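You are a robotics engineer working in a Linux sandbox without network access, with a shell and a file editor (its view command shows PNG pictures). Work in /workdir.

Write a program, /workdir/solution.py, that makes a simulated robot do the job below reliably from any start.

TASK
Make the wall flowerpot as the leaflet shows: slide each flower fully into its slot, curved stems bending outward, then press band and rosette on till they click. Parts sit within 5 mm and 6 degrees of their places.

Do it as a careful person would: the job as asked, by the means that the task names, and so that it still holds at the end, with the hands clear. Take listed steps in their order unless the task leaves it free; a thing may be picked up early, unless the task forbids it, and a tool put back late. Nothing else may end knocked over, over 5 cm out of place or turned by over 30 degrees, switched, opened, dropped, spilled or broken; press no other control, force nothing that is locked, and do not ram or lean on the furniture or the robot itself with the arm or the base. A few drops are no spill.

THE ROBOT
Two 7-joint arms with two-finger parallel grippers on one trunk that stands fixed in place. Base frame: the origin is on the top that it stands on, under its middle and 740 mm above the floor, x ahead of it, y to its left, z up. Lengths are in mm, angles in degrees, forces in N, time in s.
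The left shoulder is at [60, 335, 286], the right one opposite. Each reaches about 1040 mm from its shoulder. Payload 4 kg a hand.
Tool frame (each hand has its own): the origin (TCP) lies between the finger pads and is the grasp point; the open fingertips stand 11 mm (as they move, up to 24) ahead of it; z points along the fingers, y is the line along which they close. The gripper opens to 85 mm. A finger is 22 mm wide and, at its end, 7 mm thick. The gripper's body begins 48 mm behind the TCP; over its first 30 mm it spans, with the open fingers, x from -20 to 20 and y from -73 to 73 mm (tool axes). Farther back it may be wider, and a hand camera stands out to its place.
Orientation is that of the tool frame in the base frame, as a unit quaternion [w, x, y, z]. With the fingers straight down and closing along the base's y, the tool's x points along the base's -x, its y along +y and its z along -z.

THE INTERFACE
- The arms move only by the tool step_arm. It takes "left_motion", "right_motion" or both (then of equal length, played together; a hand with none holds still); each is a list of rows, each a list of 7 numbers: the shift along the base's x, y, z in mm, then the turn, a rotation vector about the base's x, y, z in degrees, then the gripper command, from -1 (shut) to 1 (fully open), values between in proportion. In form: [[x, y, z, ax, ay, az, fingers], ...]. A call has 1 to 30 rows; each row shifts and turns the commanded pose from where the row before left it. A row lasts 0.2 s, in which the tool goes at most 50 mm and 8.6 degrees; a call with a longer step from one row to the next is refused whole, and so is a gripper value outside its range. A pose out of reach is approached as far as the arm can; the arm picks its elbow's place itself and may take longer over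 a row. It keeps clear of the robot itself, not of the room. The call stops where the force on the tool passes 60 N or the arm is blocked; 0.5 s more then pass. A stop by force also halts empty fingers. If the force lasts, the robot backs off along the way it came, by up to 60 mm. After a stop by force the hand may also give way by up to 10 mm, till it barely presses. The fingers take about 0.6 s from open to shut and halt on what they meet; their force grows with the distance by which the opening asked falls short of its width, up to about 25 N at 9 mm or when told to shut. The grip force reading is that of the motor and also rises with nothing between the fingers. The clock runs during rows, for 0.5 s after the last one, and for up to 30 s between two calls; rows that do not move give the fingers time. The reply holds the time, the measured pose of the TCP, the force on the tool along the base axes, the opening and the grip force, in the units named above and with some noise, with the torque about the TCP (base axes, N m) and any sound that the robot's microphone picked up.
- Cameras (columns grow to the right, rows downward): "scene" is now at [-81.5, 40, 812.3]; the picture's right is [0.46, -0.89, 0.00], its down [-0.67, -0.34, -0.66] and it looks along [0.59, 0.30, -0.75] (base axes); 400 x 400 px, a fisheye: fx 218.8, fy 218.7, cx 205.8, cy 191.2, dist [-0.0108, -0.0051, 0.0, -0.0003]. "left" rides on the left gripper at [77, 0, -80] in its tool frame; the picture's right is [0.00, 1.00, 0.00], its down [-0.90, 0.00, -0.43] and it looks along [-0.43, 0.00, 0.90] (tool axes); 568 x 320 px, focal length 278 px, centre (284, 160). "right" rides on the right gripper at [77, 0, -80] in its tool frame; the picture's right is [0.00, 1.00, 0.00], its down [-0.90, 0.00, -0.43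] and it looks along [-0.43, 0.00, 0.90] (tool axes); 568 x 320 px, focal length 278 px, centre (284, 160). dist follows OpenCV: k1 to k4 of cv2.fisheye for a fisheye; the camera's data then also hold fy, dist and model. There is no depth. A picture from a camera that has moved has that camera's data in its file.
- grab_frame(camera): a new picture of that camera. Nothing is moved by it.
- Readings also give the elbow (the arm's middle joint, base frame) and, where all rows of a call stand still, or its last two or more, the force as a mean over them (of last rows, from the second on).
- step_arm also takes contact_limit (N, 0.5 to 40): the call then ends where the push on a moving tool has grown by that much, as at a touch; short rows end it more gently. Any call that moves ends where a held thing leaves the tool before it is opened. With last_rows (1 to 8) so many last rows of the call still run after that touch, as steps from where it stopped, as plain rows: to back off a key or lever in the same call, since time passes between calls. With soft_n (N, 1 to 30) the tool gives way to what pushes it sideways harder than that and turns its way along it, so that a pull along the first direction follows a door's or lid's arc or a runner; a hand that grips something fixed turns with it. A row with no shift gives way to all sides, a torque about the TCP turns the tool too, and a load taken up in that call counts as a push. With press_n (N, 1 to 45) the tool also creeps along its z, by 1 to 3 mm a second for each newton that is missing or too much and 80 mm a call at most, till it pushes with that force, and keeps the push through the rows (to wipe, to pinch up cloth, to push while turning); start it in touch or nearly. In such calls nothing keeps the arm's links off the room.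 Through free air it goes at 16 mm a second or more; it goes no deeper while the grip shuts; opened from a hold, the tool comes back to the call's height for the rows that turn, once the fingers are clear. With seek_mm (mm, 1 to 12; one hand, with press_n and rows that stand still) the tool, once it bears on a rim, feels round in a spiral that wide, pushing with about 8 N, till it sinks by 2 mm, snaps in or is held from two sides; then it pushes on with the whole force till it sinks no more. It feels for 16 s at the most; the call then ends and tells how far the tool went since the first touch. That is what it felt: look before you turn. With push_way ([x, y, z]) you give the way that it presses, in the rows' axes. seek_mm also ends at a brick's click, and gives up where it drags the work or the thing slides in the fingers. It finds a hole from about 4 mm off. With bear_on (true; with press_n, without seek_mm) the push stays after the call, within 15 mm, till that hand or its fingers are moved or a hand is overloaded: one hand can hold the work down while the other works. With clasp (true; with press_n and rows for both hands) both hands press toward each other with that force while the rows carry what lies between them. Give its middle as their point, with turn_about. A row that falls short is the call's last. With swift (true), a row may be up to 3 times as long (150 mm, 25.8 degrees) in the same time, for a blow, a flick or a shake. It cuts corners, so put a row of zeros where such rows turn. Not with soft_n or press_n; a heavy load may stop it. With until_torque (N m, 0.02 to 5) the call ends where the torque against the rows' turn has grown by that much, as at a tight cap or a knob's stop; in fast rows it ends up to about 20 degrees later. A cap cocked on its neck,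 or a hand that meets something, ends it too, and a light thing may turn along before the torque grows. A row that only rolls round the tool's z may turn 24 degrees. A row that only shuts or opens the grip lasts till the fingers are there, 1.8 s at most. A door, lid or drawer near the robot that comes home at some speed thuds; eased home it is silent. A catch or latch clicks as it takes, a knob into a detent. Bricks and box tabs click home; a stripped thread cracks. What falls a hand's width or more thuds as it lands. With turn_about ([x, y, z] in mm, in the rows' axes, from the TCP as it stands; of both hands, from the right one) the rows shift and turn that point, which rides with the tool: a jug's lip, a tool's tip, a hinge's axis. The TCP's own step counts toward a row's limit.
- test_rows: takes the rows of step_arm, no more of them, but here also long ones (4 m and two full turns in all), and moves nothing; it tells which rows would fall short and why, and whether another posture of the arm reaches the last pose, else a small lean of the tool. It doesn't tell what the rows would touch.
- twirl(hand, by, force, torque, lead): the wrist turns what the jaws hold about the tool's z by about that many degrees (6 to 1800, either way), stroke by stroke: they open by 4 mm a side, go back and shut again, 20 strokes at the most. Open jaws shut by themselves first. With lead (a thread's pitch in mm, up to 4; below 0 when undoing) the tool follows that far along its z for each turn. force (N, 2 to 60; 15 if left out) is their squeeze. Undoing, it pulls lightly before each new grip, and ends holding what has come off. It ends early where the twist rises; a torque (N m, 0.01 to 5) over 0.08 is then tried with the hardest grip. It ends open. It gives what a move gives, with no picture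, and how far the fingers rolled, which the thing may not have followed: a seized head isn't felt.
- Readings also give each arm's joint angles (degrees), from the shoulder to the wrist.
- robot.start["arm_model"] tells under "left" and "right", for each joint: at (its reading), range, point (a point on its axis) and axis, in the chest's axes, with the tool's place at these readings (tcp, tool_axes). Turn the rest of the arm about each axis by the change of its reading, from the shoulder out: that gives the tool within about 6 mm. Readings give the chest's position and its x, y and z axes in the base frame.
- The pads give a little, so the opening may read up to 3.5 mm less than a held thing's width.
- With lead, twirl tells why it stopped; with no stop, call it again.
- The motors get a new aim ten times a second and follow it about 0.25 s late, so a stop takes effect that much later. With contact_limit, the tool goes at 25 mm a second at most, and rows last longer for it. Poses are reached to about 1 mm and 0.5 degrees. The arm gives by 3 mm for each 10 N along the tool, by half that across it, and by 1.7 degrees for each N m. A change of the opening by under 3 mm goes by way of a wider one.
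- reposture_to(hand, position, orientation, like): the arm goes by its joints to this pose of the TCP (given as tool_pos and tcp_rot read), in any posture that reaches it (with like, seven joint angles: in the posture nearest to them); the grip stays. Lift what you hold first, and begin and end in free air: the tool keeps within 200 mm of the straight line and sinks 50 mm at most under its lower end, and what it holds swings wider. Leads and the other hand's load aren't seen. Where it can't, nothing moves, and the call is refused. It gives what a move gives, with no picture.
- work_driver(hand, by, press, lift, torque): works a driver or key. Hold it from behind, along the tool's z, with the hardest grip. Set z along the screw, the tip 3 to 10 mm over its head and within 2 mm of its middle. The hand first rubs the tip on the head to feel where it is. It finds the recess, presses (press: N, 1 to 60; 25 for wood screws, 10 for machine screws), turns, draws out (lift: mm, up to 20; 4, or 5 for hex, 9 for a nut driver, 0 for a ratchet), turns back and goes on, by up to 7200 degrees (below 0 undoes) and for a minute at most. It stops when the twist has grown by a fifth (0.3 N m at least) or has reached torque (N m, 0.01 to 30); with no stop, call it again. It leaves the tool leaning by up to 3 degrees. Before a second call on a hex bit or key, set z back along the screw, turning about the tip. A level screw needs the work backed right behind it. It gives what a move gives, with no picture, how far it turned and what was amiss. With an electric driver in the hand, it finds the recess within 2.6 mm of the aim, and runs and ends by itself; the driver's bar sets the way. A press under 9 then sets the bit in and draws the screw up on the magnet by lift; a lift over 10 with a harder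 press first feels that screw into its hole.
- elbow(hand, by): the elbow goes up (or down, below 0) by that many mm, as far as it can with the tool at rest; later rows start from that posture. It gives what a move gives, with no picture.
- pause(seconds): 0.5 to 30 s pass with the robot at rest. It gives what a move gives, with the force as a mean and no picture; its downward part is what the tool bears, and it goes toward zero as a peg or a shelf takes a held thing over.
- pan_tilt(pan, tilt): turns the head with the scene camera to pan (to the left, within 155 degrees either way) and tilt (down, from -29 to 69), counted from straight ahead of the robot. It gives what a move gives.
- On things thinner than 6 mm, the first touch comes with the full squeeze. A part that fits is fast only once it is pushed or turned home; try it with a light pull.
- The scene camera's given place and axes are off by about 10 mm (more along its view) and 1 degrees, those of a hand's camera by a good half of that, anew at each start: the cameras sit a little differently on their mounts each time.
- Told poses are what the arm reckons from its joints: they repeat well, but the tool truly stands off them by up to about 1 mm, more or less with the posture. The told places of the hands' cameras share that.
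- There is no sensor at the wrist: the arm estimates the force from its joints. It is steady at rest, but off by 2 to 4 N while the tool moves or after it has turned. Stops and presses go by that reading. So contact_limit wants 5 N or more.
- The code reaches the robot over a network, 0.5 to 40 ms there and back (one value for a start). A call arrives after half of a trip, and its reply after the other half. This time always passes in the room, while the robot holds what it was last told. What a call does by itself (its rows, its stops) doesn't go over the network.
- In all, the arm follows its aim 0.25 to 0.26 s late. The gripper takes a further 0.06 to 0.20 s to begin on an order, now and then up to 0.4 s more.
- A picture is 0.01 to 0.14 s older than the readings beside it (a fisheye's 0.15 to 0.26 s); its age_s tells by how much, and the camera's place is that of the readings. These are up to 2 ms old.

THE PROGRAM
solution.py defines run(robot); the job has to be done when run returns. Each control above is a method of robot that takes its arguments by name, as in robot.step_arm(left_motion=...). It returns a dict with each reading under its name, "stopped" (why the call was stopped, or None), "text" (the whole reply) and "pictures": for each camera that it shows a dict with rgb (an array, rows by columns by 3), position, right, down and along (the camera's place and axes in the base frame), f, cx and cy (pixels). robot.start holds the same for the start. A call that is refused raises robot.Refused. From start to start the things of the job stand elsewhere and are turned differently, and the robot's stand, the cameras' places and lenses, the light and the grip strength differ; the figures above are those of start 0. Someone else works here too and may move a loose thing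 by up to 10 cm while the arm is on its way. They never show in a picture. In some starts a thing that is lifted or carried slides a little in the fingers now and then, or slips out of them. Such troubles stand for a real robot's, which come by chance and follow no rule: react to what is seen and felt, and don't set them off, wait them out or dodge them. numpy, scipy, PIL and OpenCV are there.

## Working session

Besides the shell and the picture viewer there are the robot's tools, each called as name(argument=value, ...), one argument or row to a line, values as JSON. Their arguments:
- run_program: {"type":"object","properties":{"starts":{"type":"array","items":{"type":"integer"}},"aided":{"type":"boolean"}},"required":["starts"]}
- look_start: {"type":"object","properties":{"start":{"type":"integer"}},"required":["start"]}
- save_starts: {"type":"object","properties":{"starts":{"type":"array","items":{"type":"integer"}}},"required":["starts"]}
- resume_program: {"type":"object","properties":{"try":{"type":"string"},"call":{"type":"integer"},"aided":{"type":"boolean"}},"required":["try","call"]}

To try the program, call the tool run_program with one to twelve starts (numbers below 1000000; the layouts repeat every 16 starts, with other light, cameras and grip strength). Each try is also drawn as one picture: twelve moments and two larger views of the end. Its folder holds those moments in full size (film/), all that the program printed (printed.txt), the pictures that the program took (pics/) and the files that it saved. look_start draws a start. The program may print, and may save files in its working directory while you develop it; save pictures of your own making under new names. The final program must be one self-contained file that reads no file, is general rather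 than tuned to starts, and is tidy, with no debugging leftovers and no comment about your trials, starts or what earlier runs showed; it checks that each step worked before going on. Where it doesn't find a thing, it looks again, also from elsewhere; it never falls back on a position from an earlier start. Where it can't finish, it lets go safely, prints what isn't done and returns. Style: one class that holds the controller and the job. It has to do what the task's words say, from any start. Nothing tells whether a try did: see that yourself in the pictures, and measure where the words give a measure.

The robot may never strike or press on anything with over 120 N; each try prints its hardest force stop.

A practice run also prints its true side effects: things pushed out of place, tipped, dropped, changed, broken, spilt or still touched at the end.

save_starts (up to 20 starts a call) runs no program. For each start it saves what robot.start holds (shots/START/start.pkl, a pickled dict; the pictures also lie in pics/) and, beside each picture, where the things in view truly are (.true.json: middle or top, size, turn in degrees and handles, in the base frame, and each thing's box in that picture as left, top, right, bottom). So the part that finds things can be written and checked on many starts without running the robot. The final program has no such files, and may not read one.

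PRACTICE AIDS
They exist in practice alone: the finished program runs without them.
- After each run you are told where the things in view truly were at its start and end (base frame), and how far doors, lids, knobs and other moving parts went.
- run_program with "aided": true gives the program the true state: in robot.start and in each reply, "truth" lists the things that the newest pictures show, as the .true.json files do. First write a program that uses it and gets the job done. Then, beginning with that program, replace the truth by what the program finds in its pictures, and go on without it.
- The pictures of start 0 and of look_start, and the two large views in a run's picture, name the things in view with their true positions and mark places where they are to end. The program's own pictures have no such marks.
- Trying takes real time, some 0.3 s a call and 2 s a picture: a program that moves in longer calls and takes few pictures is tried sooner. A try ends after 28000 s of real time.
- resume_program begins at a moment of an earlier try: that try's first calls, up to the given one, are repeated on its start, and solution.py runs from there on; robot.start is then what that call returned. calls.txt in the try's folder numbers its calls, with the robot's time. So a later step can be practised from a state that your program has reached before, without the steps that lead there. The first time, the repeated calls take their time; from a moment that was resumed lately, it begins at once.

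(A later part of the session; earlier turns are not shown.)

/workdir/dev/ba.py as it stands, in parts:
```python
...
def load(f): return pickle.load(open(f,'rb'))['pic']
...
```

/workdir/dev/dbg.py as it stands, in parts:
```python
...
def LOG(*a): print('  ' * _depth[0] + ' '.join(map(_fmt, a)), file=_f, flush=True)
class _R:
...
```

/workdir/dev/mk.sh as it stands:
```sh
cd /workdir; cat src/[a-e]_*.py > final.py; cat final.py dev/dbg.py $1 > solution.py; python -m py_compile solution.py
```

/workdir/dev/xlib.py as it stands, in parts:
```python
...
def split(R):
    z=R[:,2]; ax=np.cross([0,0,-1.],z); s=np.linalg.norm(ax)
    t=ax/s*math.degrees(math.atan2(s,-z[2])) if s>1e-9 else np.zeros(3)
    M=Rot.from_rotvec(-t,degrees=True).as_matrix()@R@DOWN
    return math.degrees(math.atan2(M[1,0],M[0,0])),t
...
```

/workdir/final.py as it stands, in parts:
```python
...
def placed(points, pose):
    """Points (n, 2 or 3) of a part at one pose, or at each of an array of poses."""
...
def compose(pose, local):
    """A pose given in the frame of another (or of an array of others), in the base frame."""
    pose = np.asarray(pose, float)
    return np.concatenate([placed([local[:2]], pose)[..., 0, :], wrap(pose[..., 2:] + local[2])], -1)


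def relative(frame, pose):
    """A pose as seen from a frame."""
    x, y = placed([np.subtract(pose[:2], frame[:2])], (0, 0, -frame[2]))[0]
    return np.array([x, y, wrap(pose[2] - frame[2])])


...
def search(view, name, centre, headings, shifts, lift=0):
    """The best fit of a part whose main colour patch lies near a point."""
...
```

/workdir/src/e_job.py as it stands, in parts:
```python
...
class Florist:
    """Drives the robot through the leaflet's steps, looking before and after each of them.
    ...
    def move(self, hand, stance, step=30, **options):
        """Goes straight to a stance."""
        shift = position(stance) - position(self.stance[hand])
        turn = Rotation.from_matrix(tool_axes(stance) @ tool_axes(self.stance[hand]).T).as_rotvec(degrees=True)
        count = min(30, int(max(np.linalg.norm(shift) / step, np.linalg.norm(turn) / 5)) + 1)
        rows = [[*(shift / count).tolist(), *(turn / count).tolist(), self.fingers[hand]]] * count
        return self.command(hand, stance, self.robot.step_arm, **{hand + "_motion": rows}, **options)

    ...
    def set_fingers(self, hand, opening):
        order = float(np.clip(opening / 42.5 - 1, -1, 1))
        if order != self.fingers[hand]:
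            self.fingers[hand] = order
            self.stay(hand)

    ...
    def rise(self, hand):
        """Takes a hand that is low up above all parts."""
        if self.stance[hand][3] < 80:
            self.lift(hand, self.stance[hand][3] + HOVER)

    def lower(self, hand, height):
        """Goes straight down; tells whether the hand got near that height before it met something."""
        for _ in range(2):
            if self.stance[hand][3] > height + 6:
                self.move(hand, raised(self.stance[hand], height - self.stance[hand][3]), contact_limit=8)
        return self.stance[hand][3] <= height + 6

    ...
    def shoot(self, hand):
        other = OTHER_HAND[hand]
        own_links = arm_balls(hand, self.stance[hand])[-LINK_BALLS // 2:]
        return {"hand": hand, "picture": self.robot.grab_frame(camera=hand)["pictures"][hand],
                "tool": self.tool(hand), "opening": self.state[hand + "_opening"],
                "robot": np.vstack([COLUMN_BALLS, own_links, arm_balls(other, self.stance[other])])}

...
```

run_program(
  starts=[212,213,214,215,216,217,218,219,220,221,222,223],
)

```text
start 212: the program ran to its end; ended at 955 s after 456 calls; force stops 0; side effects: none; picture: runs/046_start212/film.png
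truly, at the start (base frame, mm): slotted flowerpot middle [231.0, 140.0, 19.0], turned -92.0 degrees; aster stem middle [442.0, 340.0, 11.0], turned 167.0 degrees; tulip stem middle [230.0, -153.0, 11.0], turned 90.0 degrees; tulip stem middle [223.0, 449.0, 11.0], turned 66.0 degrees; aster stem middle [301.0, -71.0, 11.0], turned 90.0 degrees; scalloped rim band middle [350.0, -221.0, 6.0], turned -178.0 degrees; foam rosette middle [393.0, 142.0, 8.0], turned 34.0 degrees
truly, at the end (base frame, mm): slotted flowerpot middle [311.0, 24.0, 19.0], turned 22.0 degrees; aster stem middle [177.0, 40.0, 11.0], turned 56.0 degrees; tulip stem middle [201.0, 98.0, 11.0], turned 39.0 degrees; aster stem middle [261.0, 140.0, 11.0], turned 23.0 degrees; tulip stem middle [335.0, 153.0, 11.0], turned 6.0 degrees; aster stem middle [395.0, 131.0, 11.0], turned -9.0 degrees; scalloped rim band middle [299.0, 54.0, 35.0], turned 22.0 degrees; foam rosette middle [318.0, 7.0, 37.0], turned 130.0 degrees; folded white t-shirt middle [301.0, -525.0, 30.0], turned 91.0 degrees; folded blue t-shirt middle [306.0, -519.0, 10.0], turned 89.0 degrees
The flowerpot is finished.

start 213: the program ran to its end; ended at 1076 s after 545 calls; force stops 0; side effects: none; picture: runs/046_start213/film.png
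truly, at the start (base frame, mm): slotted flowerpot middle [267.0, 480.0, 19.0], turned -176.0 degrees; aster stem middle [177.0, 629.0, 11.0], turned 77.0 degrees; tulip stem middle [162.0, 111.0, 11.0], turned 93.0 degrees; aster stem middle [155.0, 872.0, 11.0], turned 88.0 degrees; tulip stem middle [239.0, 751.0, 11.0], turned 101.0 degrees; aster stem middle [137.0, 223.0, 11.0], turned 88.0 degrees; scalloped rim band middle [159.0, -45.0, 6.0], turned 146.0 degrees; foam rosette middle [307.0, 353.0, 8.0], turned -146.0 degrees
truly, at the end (base frame, mm): slotted flowerpot middle [186.0, 513.0, 19.0], turned 8.0 degrees; aster stem middle [61.0, 563.0, 11.0], turned 40.0 degrees; tulip stem middle [101.0, 613.0, 11.0], turned 23.0 degrees; aster stem middle [170.0, 638.0, 11.0], turned 7.0 degrees; tulip stem middle [244.0, 632.0, 11.0], turned -9.0 degrees; aster stem middle [296.0, 597.0, 11.0], turned -25.0 degrees; scalloped rim band middle [182.0, 545.0, 35.0], turned 9.0 degrees; foam rosette middle [189.0, 495.0, 37.0], turned -63.0 degrees
Setback: the right aster is not in line with its slot
The flowerpot is finished.

start 214: the program ran to its end; ended at 735 s after 363 calls; force stops 0; side effects: wp stem0 is still touched; picture: runs/046_start214/film.png
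truly, at the start (base frame, mm): slotted flowerpot middle [281.0, 504.0, 19.0], turned -4.0 degrees; aster stem middle [273.0, 637.0, 11.0], turned 98.0 degrees; tulip stem middle [158.0, 238.0, 11.0], turned -90.0 degrees; aster stem middle [151.0, 947.0, 11.0], turned 82.0 degrees; tulip stem middle [253.0, 834.0, 11.0], turned 96.0 degrees; aster stem middle [262.0, 342.0, 11.0], turned 85.0 degrees; scalloped rim band middle [240.0, 52.0, 6.0], turned -166.0 degrees; foam rosette middle [98.0, 553.0, 8.0], turned 134.0 degrees; leaflet middle [-67.0, 628.0, 133.0], turned 94.0 degrees; folded white t-shirt middle [251.0, -175.0, 30.0], turned 91.0 degrees; folded blue t-shirt middle [256.0, -169.0, 10.0], turned 89.0 degrees
truly, at the end (base frame, mm): slotted flowerpot middle [311.0, 261.0, 19.0], turned 150.0 degrees; aster stem middle [353.0, 669.0, 296.0], turned 122.0 degrees; tulip stem middle [318.0, 129.0, 11.0], turned 166.0 degrees; aster stem middle [247.0, 151.0, 11.0], turned 150.0 degrees; tulip stem middle [194.0, 201.0, 11.0], turned 134.0 degrees; aster stem middle [213.0, 397.0, 11.0], turned 85.0 degrees; scalloped rim band middle [78.0, -97.0, 6.0], turned -166.0 degrees; foam rosette middle [98.0, 553.0, 8.0], turned 134.0 degrees; leaflet middle [-67.0, 628.0, 133.0], turned 94.0 degrees
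Stopped: the left aster is nowhere to be seen
Not done: left aster, right aster, band, rosette

start 215: the program ran to its end; ended at 986 s after 518 calls; force stops 0; side effects: none; picture: runs/046_start215/film.png
truly, at the start (base frame, mm): slotted flowerpot middle [366.0, 558.0, 19.0], turned 94.0 degrees; aster stem middle [288.0, 778.0, 11.0], turned 92.0 degrees; tulip stem middle [260.0, 294.0, 11.0], turned 86.0 degrees; aster stem middle [262.0, 987.0, 11.0], turned 96.0 degrees; tulip stem middle [244.0, 876.0, 11.0], turned 91.0 degrees; aster stem middle [278.0, 387.0, 11.0], turned 95.0 degrees; scalloped rim band middle [226.0, 113.0, 6.0], turned 114.0 degrees; folded white t-shirt middle [301.0, -125.0, 30.0], turned 91.0 degrees; folded blue t-shirt middle [306.0, -119.0, 10.0], turned 89.0 degrees
truly, at the end (base frame, mm): slotted flowerpot middle [194.0, 527.0, 19.0], turned -24.0 degrees; aster stem middle [113.0, 637.0, 11.0], turned 9.0 degrees; tulip stem middle [174.0, 658.0, 11.0], turned -9.0 degrees; aster stem middle [245.0, 644.0, 11.0], turned -24.0 degrees; tulip stem middle [305.0, 599.0, 11.0], turned -40.0 degrees; aster stem middle [330.0, 540.0, 11.0], turned -56.0 degrees; scalloped rim band middle [208.0, 558.0, 35.0], turned -24.0 degrees; foam rosette middle [187.0, 511.0, 37.0], turned -60.0 degrees; leaflet middle [-59.0, 647.0, 133.0], turned 106.0 degrees
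Setback: the left aster has slipped out of the fingers
The flowerpot is finished.

start 216: the program ran to its end; ended at 971 s after 477 calls; force stops 0; side effects: none; picture: runs/046_start216/film.png
truly, at the start (base frame, mm): slotted flowerpot middle [190.0, 640.0, 19.0], turned 24.0 degrees; aster stem middle [372.0, 617.0, 11.0], turned 173.0 degrees; tulip stem middle [235.0, 181.0, 11.0], turned 103.0 degrees; aster stem middle [272.0, 916.0, 11.0], turned 83.0 degrees; tulip stem middle [258.0, 790.0, 11.0], turned 93.0 degrees; aster stem middle [358.0, 384.0, 11.0], turned 63.0 degrees; scalloped rim band middle [150.0, 20.0, 6.0], turned -61.0 degrees; folded white t-shirt middle [301.0, -225.0, 30.0], turned 91.0 degrees; folded blue t-shirt middle [306.0, -219.0, 10.0], turned 89.0 degrees
truly, at the end (base frame, mm): slotted flowerpot middle [343.0, 264.0, 19.0], turned 150.0 degrees; aster stem middle [411.0, 147.0, 11.0], turned -178.0 degrees; tulip stem middle [349.0, 130.0, 11.0], turned 166.0 degrees; aster stem middle [279.0, 153.0, 11.0], turned 150.0 degrees; tulip stem middle [224.0, 202.0, 11.0], turned 134.0 degrees; aster stem middle [206.0, 264.0, 11.0], turned 118.0 degrees; scalloped rim band middle [327.0, 236.0, 35.0], turned 150.0 degrees; foam rosette middle [352.0, 280.0, 37.0], turned 151.0 degrees
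The flowerpot is finished.

start 217: the program ran to its end; ended at 961 s after 476 calls; force stops 0; side effects: none; picture: runs/046_start217/film.png
truly, at the start (base frame, mm): slotted flowerpot middle [320.0, 559.0, 19.0], turned 55.0 degrees; aster stem middle [262.0, 737.0, 11.0], turned 90.0 degrees; tulip stem middle [277.0, 256.0, 11.0], turned 88.0 degrees; aster stem middle [194.0, 989.0, 11.0], turned 84.0 degrees; tulip stem middle [218.0, 864.0, 11.0], turned 89.0 degrees; aster stem middle [265.0, 347.0, 11.0], turned -89.0 degrees; scalloped rim band middle [319.0, 97.0, 6.0], turned 145.0 degrees; folded white t-shirt middle [301.0, -125.0, 30.0], turned 91.0 degrees; folded blue t-shirt middle [306.0, -119.0, 10.0], turned 89.0 degrees
truly, at the end (base frame, mm): slotted flowerpot middle [191.0, 510.0, 19.0], turned -22.0 degrees; aster stem middle [108.0, 616.0, 11.0], turned 10.0 degrees; tulip stem middle [167.0, 640.0, 11.0], turned -6.0 degrees; aster stem middle [239.0, 627.0, 11.0], turned -22.0 degrees; tulip stem middle [300.0, 585.0, 11.0], turned -38.0 degrees; aster stem middle [327.0, 527.0, 11.0], turned -55.0 degrees; scalloped rim band middle [203.0, 541.0, 35.0], turned -22.0 degrees; foam rosette middle [184.0, 493.0, 37.0], turned 15.0 degrees; leaflet middle [-69.0, 665.0, 133.0], turned 99.0 degrees
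The flowerpot is finished.

start 218: the program ran to its end; ended at 1139 s after 567 calls; force stops 0; side effects: none; picture: runs/046_start218/film.png
truly, at the start (base frame, mm): slotted flowerpot middle [314.0, 205.0, 19.0], turned 14.0 degrees; aster stem middle [256.0, 350.0, 11.0], turned 91.0 degrees; tulip stem middle [267.0, -159.0, 11.0], turned 97.0 degrees; tulip stem middle [273.0, 451.0, 11.0], turned 97.0 degrees; aster stem middle [278.0, -22.0, 11.0], turned 101.0 degrees; scalloped rim band middle [248.0, -309.0, 6.0], turned 150.0 degrees; foam rosette middle [104.0, 209.0, 8.0], turned -71.0 degrees
truly, at the end (base frame, mm): slotted flowerpot middle [191.0, 225.0, 19.0], turned -89.0 degrees; aster stem middle [258.0, 343.0, 11.0], turned -58.0 degrees; tulip stem middle [302.0, 297.0, 11.0], turned -75.0 degrees; aster stem middle [318.0, 225.0, 11.0], turned -90.0 degrees; tulip stem middle [302.0, 153.0, 11.0], turned -106.0 degrees; aster stem middle [259.0, 107.0, 11.0], turned -121.0 degrees; scalloped rim band middle [224.0, 225.0, 35.0], turned -89.0 degrees; foam rosette middle [173.0, 225.0, 37.0], turned -89.0 degrees; folded white t-shirt middle [301.0, -525.0, 30.0], turned 91.0 degrees; folded blue t-shirt middle [307.0, -519.0, 10.0], turned 89.0 degrees
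Setback: there is something under the pot
Setback: the left tulip has slipped out of the fingers
Setback: the band has slipped out of the fingers
The flowerpot is finished.

start 219: the program ran to its end; ended at 1049 s after 510 calls; force stops 0; side effects: none; picture: runs/046_start219/film.png
truly, at the start (base frame, mm): slotted flowerpot middle [267.0, 359.0, 19.0], turned 175.0 degrees; aster stem middle [298.0, 560.0, 11.0], turned 107.0 degrees; tulip stem middle [127.0, 140.0, 11.0], turned 96.0 degrees; aster stem middle [243.0, 810.0, 11.0], turned 77.0 degrees; tulip stem middle [108.0, 611.0, 11.0], turned 168.0 degrees; aster stem middle [250.0, 234.0, 11.0], turned 93.0 degrees; scalloped rim band middle [278.0, -22.0, 6.0], turned 99.0 degrees; foam rosette middle [136.0, -15.0, 8.0], turned -121.0 degrees; folded white t-shirt middle [251.0, -275.0, 30.0], turned 91.0 degrees; folded blue t-shirt middle [256.0, -269.0, 10.0], turned 89.0 degrees
truly, at the end (base frame, mm): slotted flowerpot middle [205.0, 551.0, 19.0], turned 7.0 degrees; aster stem middle [80.0, 602.0, 11.0], turned 40.0 degrees; tulip stem middle [120.0, 652.0, 11.0], turned 23.0 degrees; aster stem middle [189.0, 677.0, 11.0], turned 7.0 degrees; tulip stem middle [264.0, 670.0, 11.0], turned -9.0 degrees; aster stem middle [315.0, 634.0, 11.0], turned -25.0 degrees; scalloped rim band middle [201.0, 583.0, 35.0], turned 8.0 degrees; foam rosette middle [207.0, 533.0, 37.0], turned -29.0 degrees
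The flowerpot is finished.

start 220: the program ran to its end; ended at 1095 s after 541 calls; force stops 0; side effects: none; picture: runs/046_start220/film.png
truly, at the start (base frame, mm): slotted flowerpot middle [302.0, 321.0, 19.0], turned -92.0 degrees; aster stem middle [146.0, 515.0, 11.0], turned 99.0 degrees; tulip stem middle [228.0, -5.0, 11.0], turned 88.0 degrees; aster stem middle [118.0, 732.0, 11.0], turned 89.0 degrees; tulip stem middle [260.0, 638.0, 11.0], turned 85.0 degrees; aster stem middle [137.0, 123.0, 11.0], turned 70.0 degrees; scalloped rim band middle [254.0, -155.0, 6.0], turned -135.0 degrees; foam rosette middle [155.0, 287.0, 8.0], turned -21.0 degrees
truly, at the end (base frame, mm): slotted flowerpot middle [309.0, 240.0, 19.0], turned 150.0 degrees; aster stem middle [376.0, 123.0, 11.0], turned -178.0 degrees; tulip stem middle [316.0, 108.0, 11.0], turned 166.0 degrees; aster stem middle [246.0, 130.0, 11.0], turned 150.0 degrees; tulip stem middle [191.0, 180.0, 11.0], turned 134.0 degrees; aster stem middle [172.0, 242.0, 11.0], turned 117.0 degrees; scalloped rim band middle [292.0, 212.0, 35.0], turned 150.0 degrees; foam rosette middle [317.0, 256.0, 37.0], turned -174.0 degrees; folded white t-shirt middle [251.0, -375.0, 30.0], turned 91.0 degrees; folded blue t-shirt middle [256.0, -369.0, 10.0], turned 89.0 degrees
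The flowerpot is finished.

start 221: the program ran to its end; ended at 959 s after 497 calls; force stops 0; side effects: none; picture: runs/046_start221/film.png
truly, at the start (base frame, mm): slotted flowerpot middle [298.0, 605.0, 19.0], turned -10.0 degrees; aster stem middle [273.0, 753.0, 11.0], turned 78.0 degrees; tulip stem middle [284.0, 252.0, 11.0], turned 95.0 degrees; aster stem middle [323.0, 1015.0, 11.0], turned 98.0 degrees; tulip stem middle [239.0, 886.0, 11.0], turned 77.0 degrees; aster stem middle [242.0, 397.0, 11.0], turned 105.0 degrees; scalloped rim band middle [379.0, 103.0, 6.0], turned 116.0 degrees; foam rosette middle [387.0, 384.0, 8.0], turned 112.0 degrees; folded white t-shirt middle [301.0, -125.0, 30.0], turned 91.0 degrees; folded blue t-shirt middle [306.0, -119.0, 10.0], turned 89.0 degrees
truly, at the end (base frame, mm): slotted flowerpot middle [209.0, 529.0, 19.0], turned -16.0 degrees; aster stem middle [116.0, 626.0, 11.0], turned 16.0 degrees; tulip stem middle [171.0, 656.0, 11.0], turned 0.0 degrees; aster stem middle [244.0, 651.0, 11.0], turned -16.0 degrees; tulip stem middle [309.0, 616.0, 11.0], turned -32.0 degrees; aster stem middle [342.0, 559.0, 11.0], turned -49.0 degrees; scalloped rim band middle [218.0, 560.0, 35.0], turned -16.0 degrees; foam rosette middle [204.0, 511.0, 37.0], turned 164.0 degrees; leaflet middle [-62.0, 638.0, 133.0], turned 109.0 degrees
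Setback: the fingers came down on something at the left aster
The flowerpot is finished.

start 222: the program ran to its end; ended at 949 s after 483 calls; force stops 0; side effects: none; picture: runs/046_start222/film.png
truly, at the start (base frame, mm): slotted flowerpot middle [233.0, 456.0, 19.0], turned -87.0 degrees; aster stem middle [390.0, 532.0, 11.0], turned 165.0 degrees; tulip stem middle [134.0, 154.0, 11.0], turned 67.0 degrees; aster stem middle [184.0, 906.0, 11.0], turned 69.0 degrees; tulip stem middle [209.0, 731.0, 11.0], turned 68.0 degrees; aster stem middle [290.0, 302.0, 11.0], turned 90.0 degrees; scalloped rim band middle [296.0, -9.0, 6.0], turned 151.0 degrees; foam rosette middle [374.0, 194.0, 8.0], turned 165.0 degrees; folded white t-shirt middle [301.0, -225.0, 30.0], turned 91.0 degrees; folded blue t-shirt middle [306.0, -219.0, 10.0], turned 89.0 degrees
truly, at the end (base frame, mm): slotted flowerpot middle [193.0, 509.0, 19.0], turned -22.0 degrees; aster stem middle [108.0, 614.0, 11.0], turned 11.0 degrees; tulip stem middle [168.0, 639.0, 11.0], turned -6.0 degrees; aster stem middle [241.0, 626.0, 11.0], turned -23.0 degrees; tulip stem middle [302.0, 584.0, 11.0], turned -38.0 degrees; aster stem middle [328.0, 527.0, 11.0], turned -54.0 degrees; scalloped rim band middle [205.0, 539.0, 35.0], turned -22.0 degrees; foam rosette middle [186.0, 492.0, 37.0], turned -130.0 degrees; leaflet middle [-79.0, 646.0, 133.0], turned 86.0 degrees
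Setback: the yellow aster is no longer where it was
Setback: the right aster has slipped out of the fingers
The flowerpot is finished.

start 223: the program ran to its end; ended at 904 s after 455 calls; force stops 0; side effects: none; picture: runs/046_start223/film.png
truly, at the start (base frame, mm): slotted flowerpot middle [284.0, 580.0, 19.0], turned -113.0 degrees; aster stem middle [280.0, 776.0, 11.0], turned 92.0 degrees; tulip stem middle [232.0, 237.0, 11.0], turned 92.0 degrees; aster stem middle [269.0, 979.0, 11.0], turned 69.0 degrees; tulip stem middle [254.0, 861.0, 11.0], turned 88.0 degrees; aster stem middle [311.0, 324.0, 11.0], turned 89.0 degrees; scalloped rim band middle [336.0, 144.0, 6.0], turned 179.0 degrees; foam rosette middle [376.0, 422.0, 8.0], turned 25.0 degrees; folded white t-shirt middle [301.0, -125.0, 30.0], turned 91.0 degrees; folded blue t-shirt middle [306.0, -119.0, 10.0], turned 89.0 degrees
truly, at the end (base frame, mm): slotted flowerpot middle [183.0, 507.0, 19.0], turned -45.0 degrees; aster stem middle [146.0, 637.0, 11.0], turned -12.0 degrees; tulip stem middle [208.0, 637.0, 11.0], turned -28.0 degrees; aster stem middle [271.0, 599.0, 11.0], turned -44.0 degrees; tulip stem middle [312.0, 537.0, 11.0], turned -60.0 degrees; aster stem middle [315.0, 472.0, 11.0], turned -77.0 degrees; scalloped rim band middle [206.0, 531.0, 35.0], turned -45.0 degrees; foam rosette middle [171.0, 494.0, 37.0], turned 63.0 degrees; leaflet middle [-23.0, 706.0, 133.0], turned 79.0 degrees
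The flowerpot is finished.
```

```bash
cd /workdir; cp solution.py dev/good_046.py; sed -n '300,363p' runs/046_start214/calls.txt | awk '{printf "%s %s %s | ", $1,$2,substr($4,1,4)}'; echo; ls runs/046_start214/pics/*.png | tail -28 | xargs -n1 basename | tr '\n' ' '; cat $(ls runs/046_start214/pics/*.json | tail -1) | tr -d ' \n' | cut -c1-300
```

```text
300 575.7 step | 301 578.5 repo | 302 578.5 grab | 303 579.5 step | 304 580.4 step | 305 584.0 repo | 306 592.2 repo | 307 595.1 repo | 308 596.6 step | 309 596.6 grab | 310 599.0 repo | 311 599.0 grab | 312 600.3 step | 313 601.2 step | 314 602.8 step | 315 603.9 step | 316 605.6 step | 317 608.0 repo | 318 610.9 repo | 319 614.0 repo | 320 616.6 repo | 321 618.6 repo | 322 621.7 step | 323 622.8 step | 324 624.0 step | 325 625.5 step | 326 627.9 repo | 327 627.9 grab | 328 642.0 repo | 329 642.0 grab | 330 648.3 repo | 331 652.3 repo | 332 652.3 grab | 333 656.7 repo | 334 663.5 repo | 335 663.5 grab | 336 666.5 repo | 337 666.5 grab | 338 674.6 repo | 339 674.6 grab | 340 678.4 repo | 341 678.4 grab | 342 682.0 repo | 343 686.0 repo | 344 686.0 grab | 345 693.9 repo | 346 693.9 grab | 347 697.5 repo | 348 697.5 grab | 349 703.6 repo | 350 709.3 repo | 351 709.3 grab | 352 712.9 repo | 353 712.9 grab | 354 716.3 repo | 355 716.3 grab | 356 719.3 repo | 357 722.1 repo | 358 722.1 grab | 359 725.4 repo | 360 725.4 grab | 361 728.7 repo | 362 728.8 grab | 363 734.7 repo | 
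287_right.png 289_right.png 301_right.png 304_right.png 307_left.png 313_right.png 315_right.png 327_right.png 329_right.png 340_right.png 348_left.png 350_left.png 367_left.png 369_left.png 372_right.png 376_left.png 378_left.png 380_left.png 382_left.png 385_right.png 387_right.png 389_right.png 393_left.png 395_left.png 397_left.png 400_right.png 402_right.png 404_right.png {"position":[440.0,0.3,506.2],"right":[-0.0037,-1.0,0.0004],"down":[-0.9355,0.0036,0.3532],"along":[-0.3532,0.001,-0.9355],"f":278.1,"cx":284.0,"cy":160.0,"age_s":0.033}
```

View /workdir/runs/046_start214/film.png

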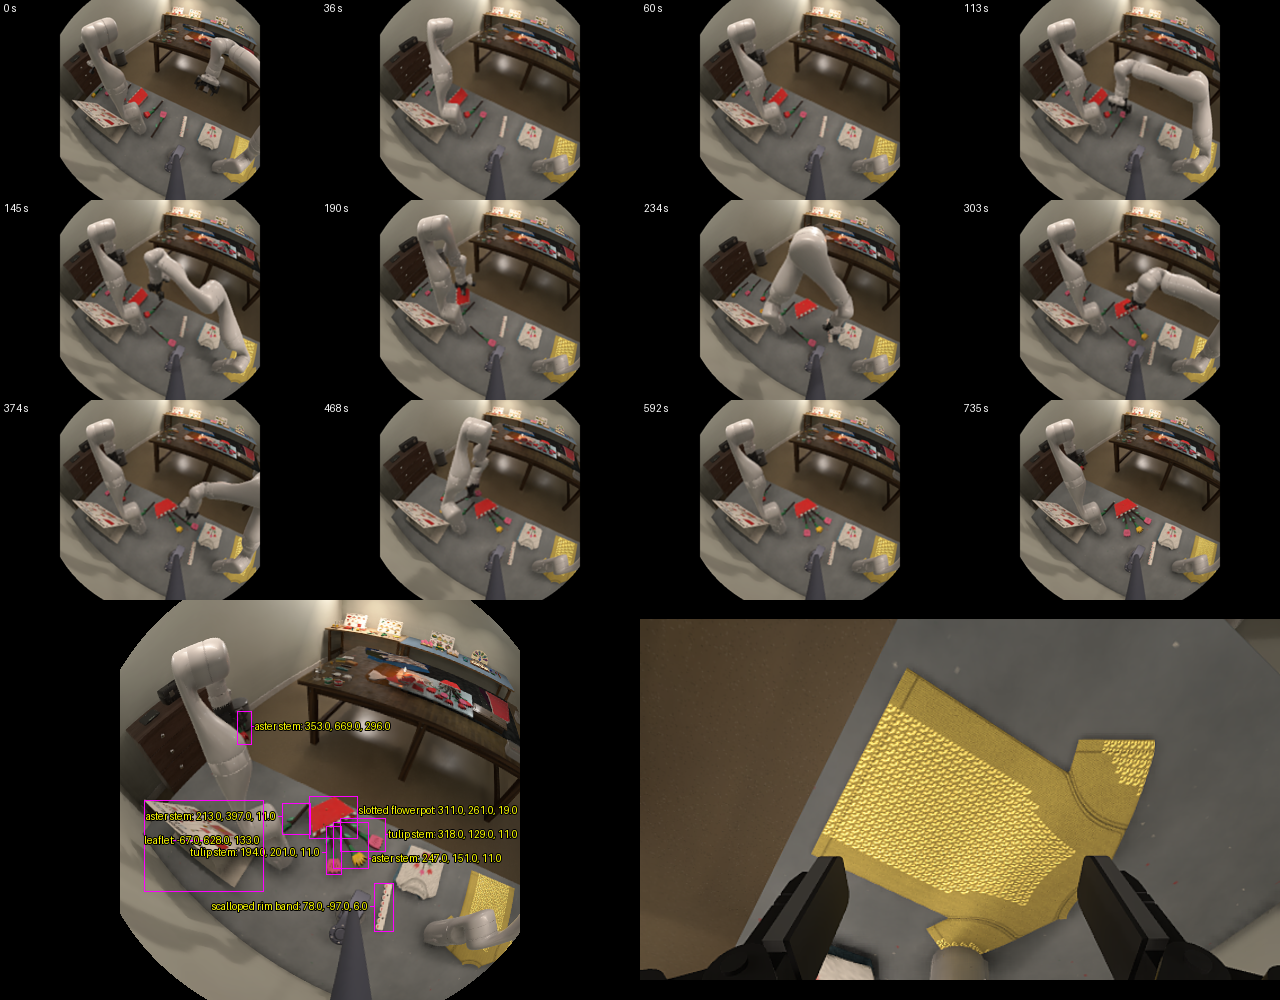

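```bash
cd /workdir && python - <<'E'
import cv2,numpy as np,json
fs=['350_left','367_left','369_left','376_left']
ims=[cv2.imread(f'runs/046_start214/pics/{f}.png') for f in fs]
for f in fs: print(f,json.load(open(f'runs/046_start214/pics/{f}.json'))['position'])
ims=[(255*(i/255)**.7).astype(np.uint8) for i in ims]
cv2.imwrite('/tmp/m.png',np.vstack([np.hstack(ims[:2]),np.hstack(ims[2:])]))
E
```

```text
350_left [302.1, 687.8, 166.7]
367_left [351.0, 79.1, 274.9]
369_left [307.2, 4.9, 395.1]
376_left [425.4, 59.9, 335.1]
```

View /tmp/m.png

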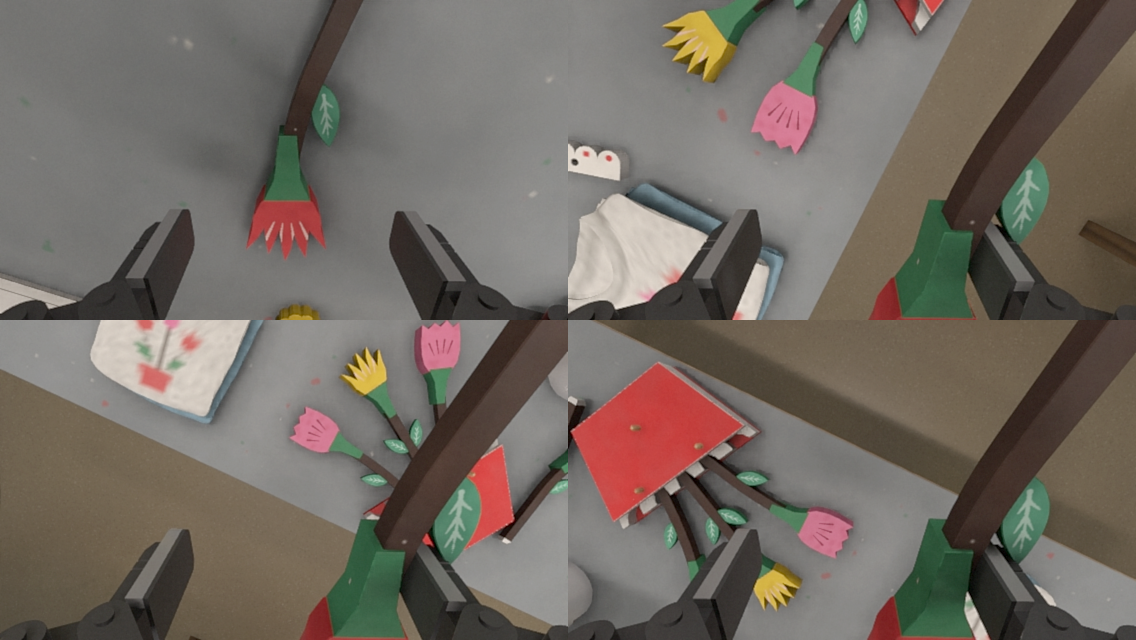

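```bash
cd /workdir && cat > dev/e21.py <<'E'
def run(robot):
  try:
    j=Florist(_R(robot)); h='left'; j.fingers[h]=-1.0
    def show(tag):
        j.shoot(h); t=min([t for t in j.robot.truth if 'aster' in t['name']],key=lambda t:np.hypot(*np.subtract(t['centre'][:2],j.stance[h][:2])))
        tip=compose((*t['centre'][:2],t['yaw']),(26.5,-106.5,90))
        LOG('TRUE',tag,t['centre'],t['yaw'],'tilt',t['tilt'],'hand in flower frame',relative(tip,j.stance[h][:3]),'z',j.stance[h][3])
    def back(d): j.move(h,np.r_[placed([(-d,0)],j.stance[h][:3])[0],j.stance[h][2:]],5)
    show('held'); j.lower(h,27.1); show('down'); j.set_fingers(h,36); show('open')
    if MODE=='A': back(10); show('backed')
    j.rise(h); j.set_fingers(h,85); show('up')
    if MODE=='B':
        j.lower(h,27.1); show('down again'); back(15); show('backed'); j.rise(h); show('up again')
  except Exception: LOG(traceback.format_exc())
E
echo "MODE='B'" > /tmp/md.py; sh dev/mk.sh "/tmp/md.py dev/e21.py"
```

```text
(no output)
```

resume_program(
  try="046_start214",
  call=321,
  aided=true,
)

```text
start 214: the program ran to its end; ended at 631 s after 14 calls; force stops 0; side effects: wp stem0 is still touched; picture: runs/047_start214/film.png
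truly, at the start (base frame, mm): slotted flowerpot middle [281.0, 504.0, 19.0], turned -4.0 degrees; aster stem middle [273.0, 637.0, 11.0], turned 98.0 degrees; tulip stem middle [158.0, 238.0, 11.0], turned -90.0 degrees; aster stem middle [151.0, 947.0, 11.0], turned 82.0 degrees; tulip stem middle [253.0, 834.0, 11.0], turned 96.0 degrees; aster stem middle [262.0, 342.0, 11.0], turned 85.0 degrees; scalloped rim band middle [240.0, 52.0, 6.0], turned -166.0 degrees; foam rosette middle [98.0, 553.0, 8.0], turned 134.0 degrees; leaflet middle [-67.0, 628.0, 133.0], turned 94.0 degrees; folded white t-shirt middle [251.0, -175.0, 30.0], turned 91.0 degrees; folded blue t-shirt middle [256.0, -169.0, 10.0], turned 89.0 degrees
truly, at the end (base frame, mm): slotted flowerpot middle [311.0, 264.0, 19.0], turned 150.0 degrees; aster stem middle [412.0, 74.0, 84.0], turned -180.0 degrees; tulip stem middle [315.0, 132.0, 11.0], turned 164.0 degrees; aster stem middle [247.0, 151.0, 11.0], turned 150.0 degrees; tulip stem middle [193.0, 201.0, 11.0], turned 135.0 degrees; aster stem middle [213.0, 397.0, 11.0], turned 85.0 degrees; scalloped rim band middle [78.0, -97.0, 6.0], turned -166.0 degrees; foam rosette middle [98.0, 553.0, 8.0], turned 134.0 degrees; folded blue t-shirt middle [256.0, -169.0, 10.0], turned 89.0 degrees; folded white t-shirt middle [251.0, -175.0, 30.0], turned 91.0 degrees
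```

```bash
cd /workdir && grep -E "TRUE|Error|STOP" runs/047*/log.txt | cut -c1-150; cp dev/good_046.py solution.py
```

```text
TRUE held [388.0, 45.0, 75.0] -177.00 tilt 1 hand in flower frame [133.8 4.4 22.0] z 91.50
TRUE down [387.0, 46.0, 10.0] -177.00 tilt 1 hand in flower frame [134.8 5.4 22.0] z 27.10
TRUE open [396.0, 49.0, 11.0] -180.00 tilt 1 hand in flower frame [138.9 -2.1 25.0] z 27.10
TRUE up [418.0, 60.0, 83.0] -180.00 tilt 1 hand in flower frame [149.9 -24.1 25.0] z 87.10
TRUE down again [418.0, 60.0, 23.0] -180.00 tilt 1 hand in flower frame [149.9 -24.1 25.0] z 27.10
TRUE backed [412.0, 74.0, 24.0] -180.00 tilt 1 hand in flower frame [150.3 -24.4 25.0] z 27.10
TRUE up again [412.0, 74.0, 84.0] -180.00 tilt 1 hand in flower frame [150.3 -24.4 25.0] z 87.10
```

```bash
cd /workdir; grep -B7 "SETBACK" runs/037_start108/log.txt | grep -v pic | cut -c1-150; python - <<'E'
import glob,re,collections,numpy as np
n=bad=0; W=collections.defaultdict(list)
for log in glob.glob('runs/03[0267]_*/log.txt'):
    L=open(log).read().split('\n')
    for i,l in enumerate(L):
        m=re.search(r'> push \w+ (.*) \{stance=\[([^\]]*)\]',l)
        if m:
            ops=[float(x.group(1)) for x in (re.search(r' op ([\d.]+)',b) for b in L[i:i+14]) if x]
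            k=int(np.argmin(ops)); n+=1
            held=[o for o in ops if o<ops[k]+4]
            if max(held)-min(held)>2 or ops[k]<5: bad+=1; print(log,m.group(1),ops)
            s=[float(v) for v in m.group(2).split()]
            if s[0]>100: W[m.group(1).split()[-1]+('Y' if 'yel' in m.group(1) else '')].append(ops[k])
print(n,bad,{k:(round(np.mean(v),1),min(v),max(v)) for k,v in W.items()})
E
```

```text
        . 250 step r 520.70 [277.0, 424.0, 89.6] F [1.9, -5.6, -1.8] op 85.30
        fit right tulip {pose=[198.1 317.7 54.3] score=0.95 seen=0.91 spread=0.37} moved [-1.8 0.5 0.1] lift 0.00
        . 252 step r 522.00 [277.2, 423.6, 89.0] F [1.8, -5.6, -1.8] op 23.50
        . 253 step r 523.00 [275.9, 422.5, 55.4] F [2.2, -4.7, -1.2] op 23.50
        . 254 step r 524.50 [275.5, 422.4, 29.5] F [0.3, 1.3, -1.2] op 23.50 contact_limit=8
        . 255 step r 525.70 [275.4, 422.3, 29.5] F [0.3, 1.0, -1.6] op 0.00
  SETBACK InterruptedError('the right tulip is not between the fingers')
runs/036_start100/log.txt right tulip [85.3, 0.0, 85.3, 85.3, 85.3]
runs/032_start27/log.txt left tulip [84.8, 26.5, 26.5, 26.5, 26.5, 84.8, 0.0, 85.1]
438 2 {'asterY': (np.float64(12.1), 11.8, 12.9), 'tulip': (np.float64(13.5), 12.3, 14.1), 'aster': (np.float64(25.1), 23.6, 26.5)}
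```

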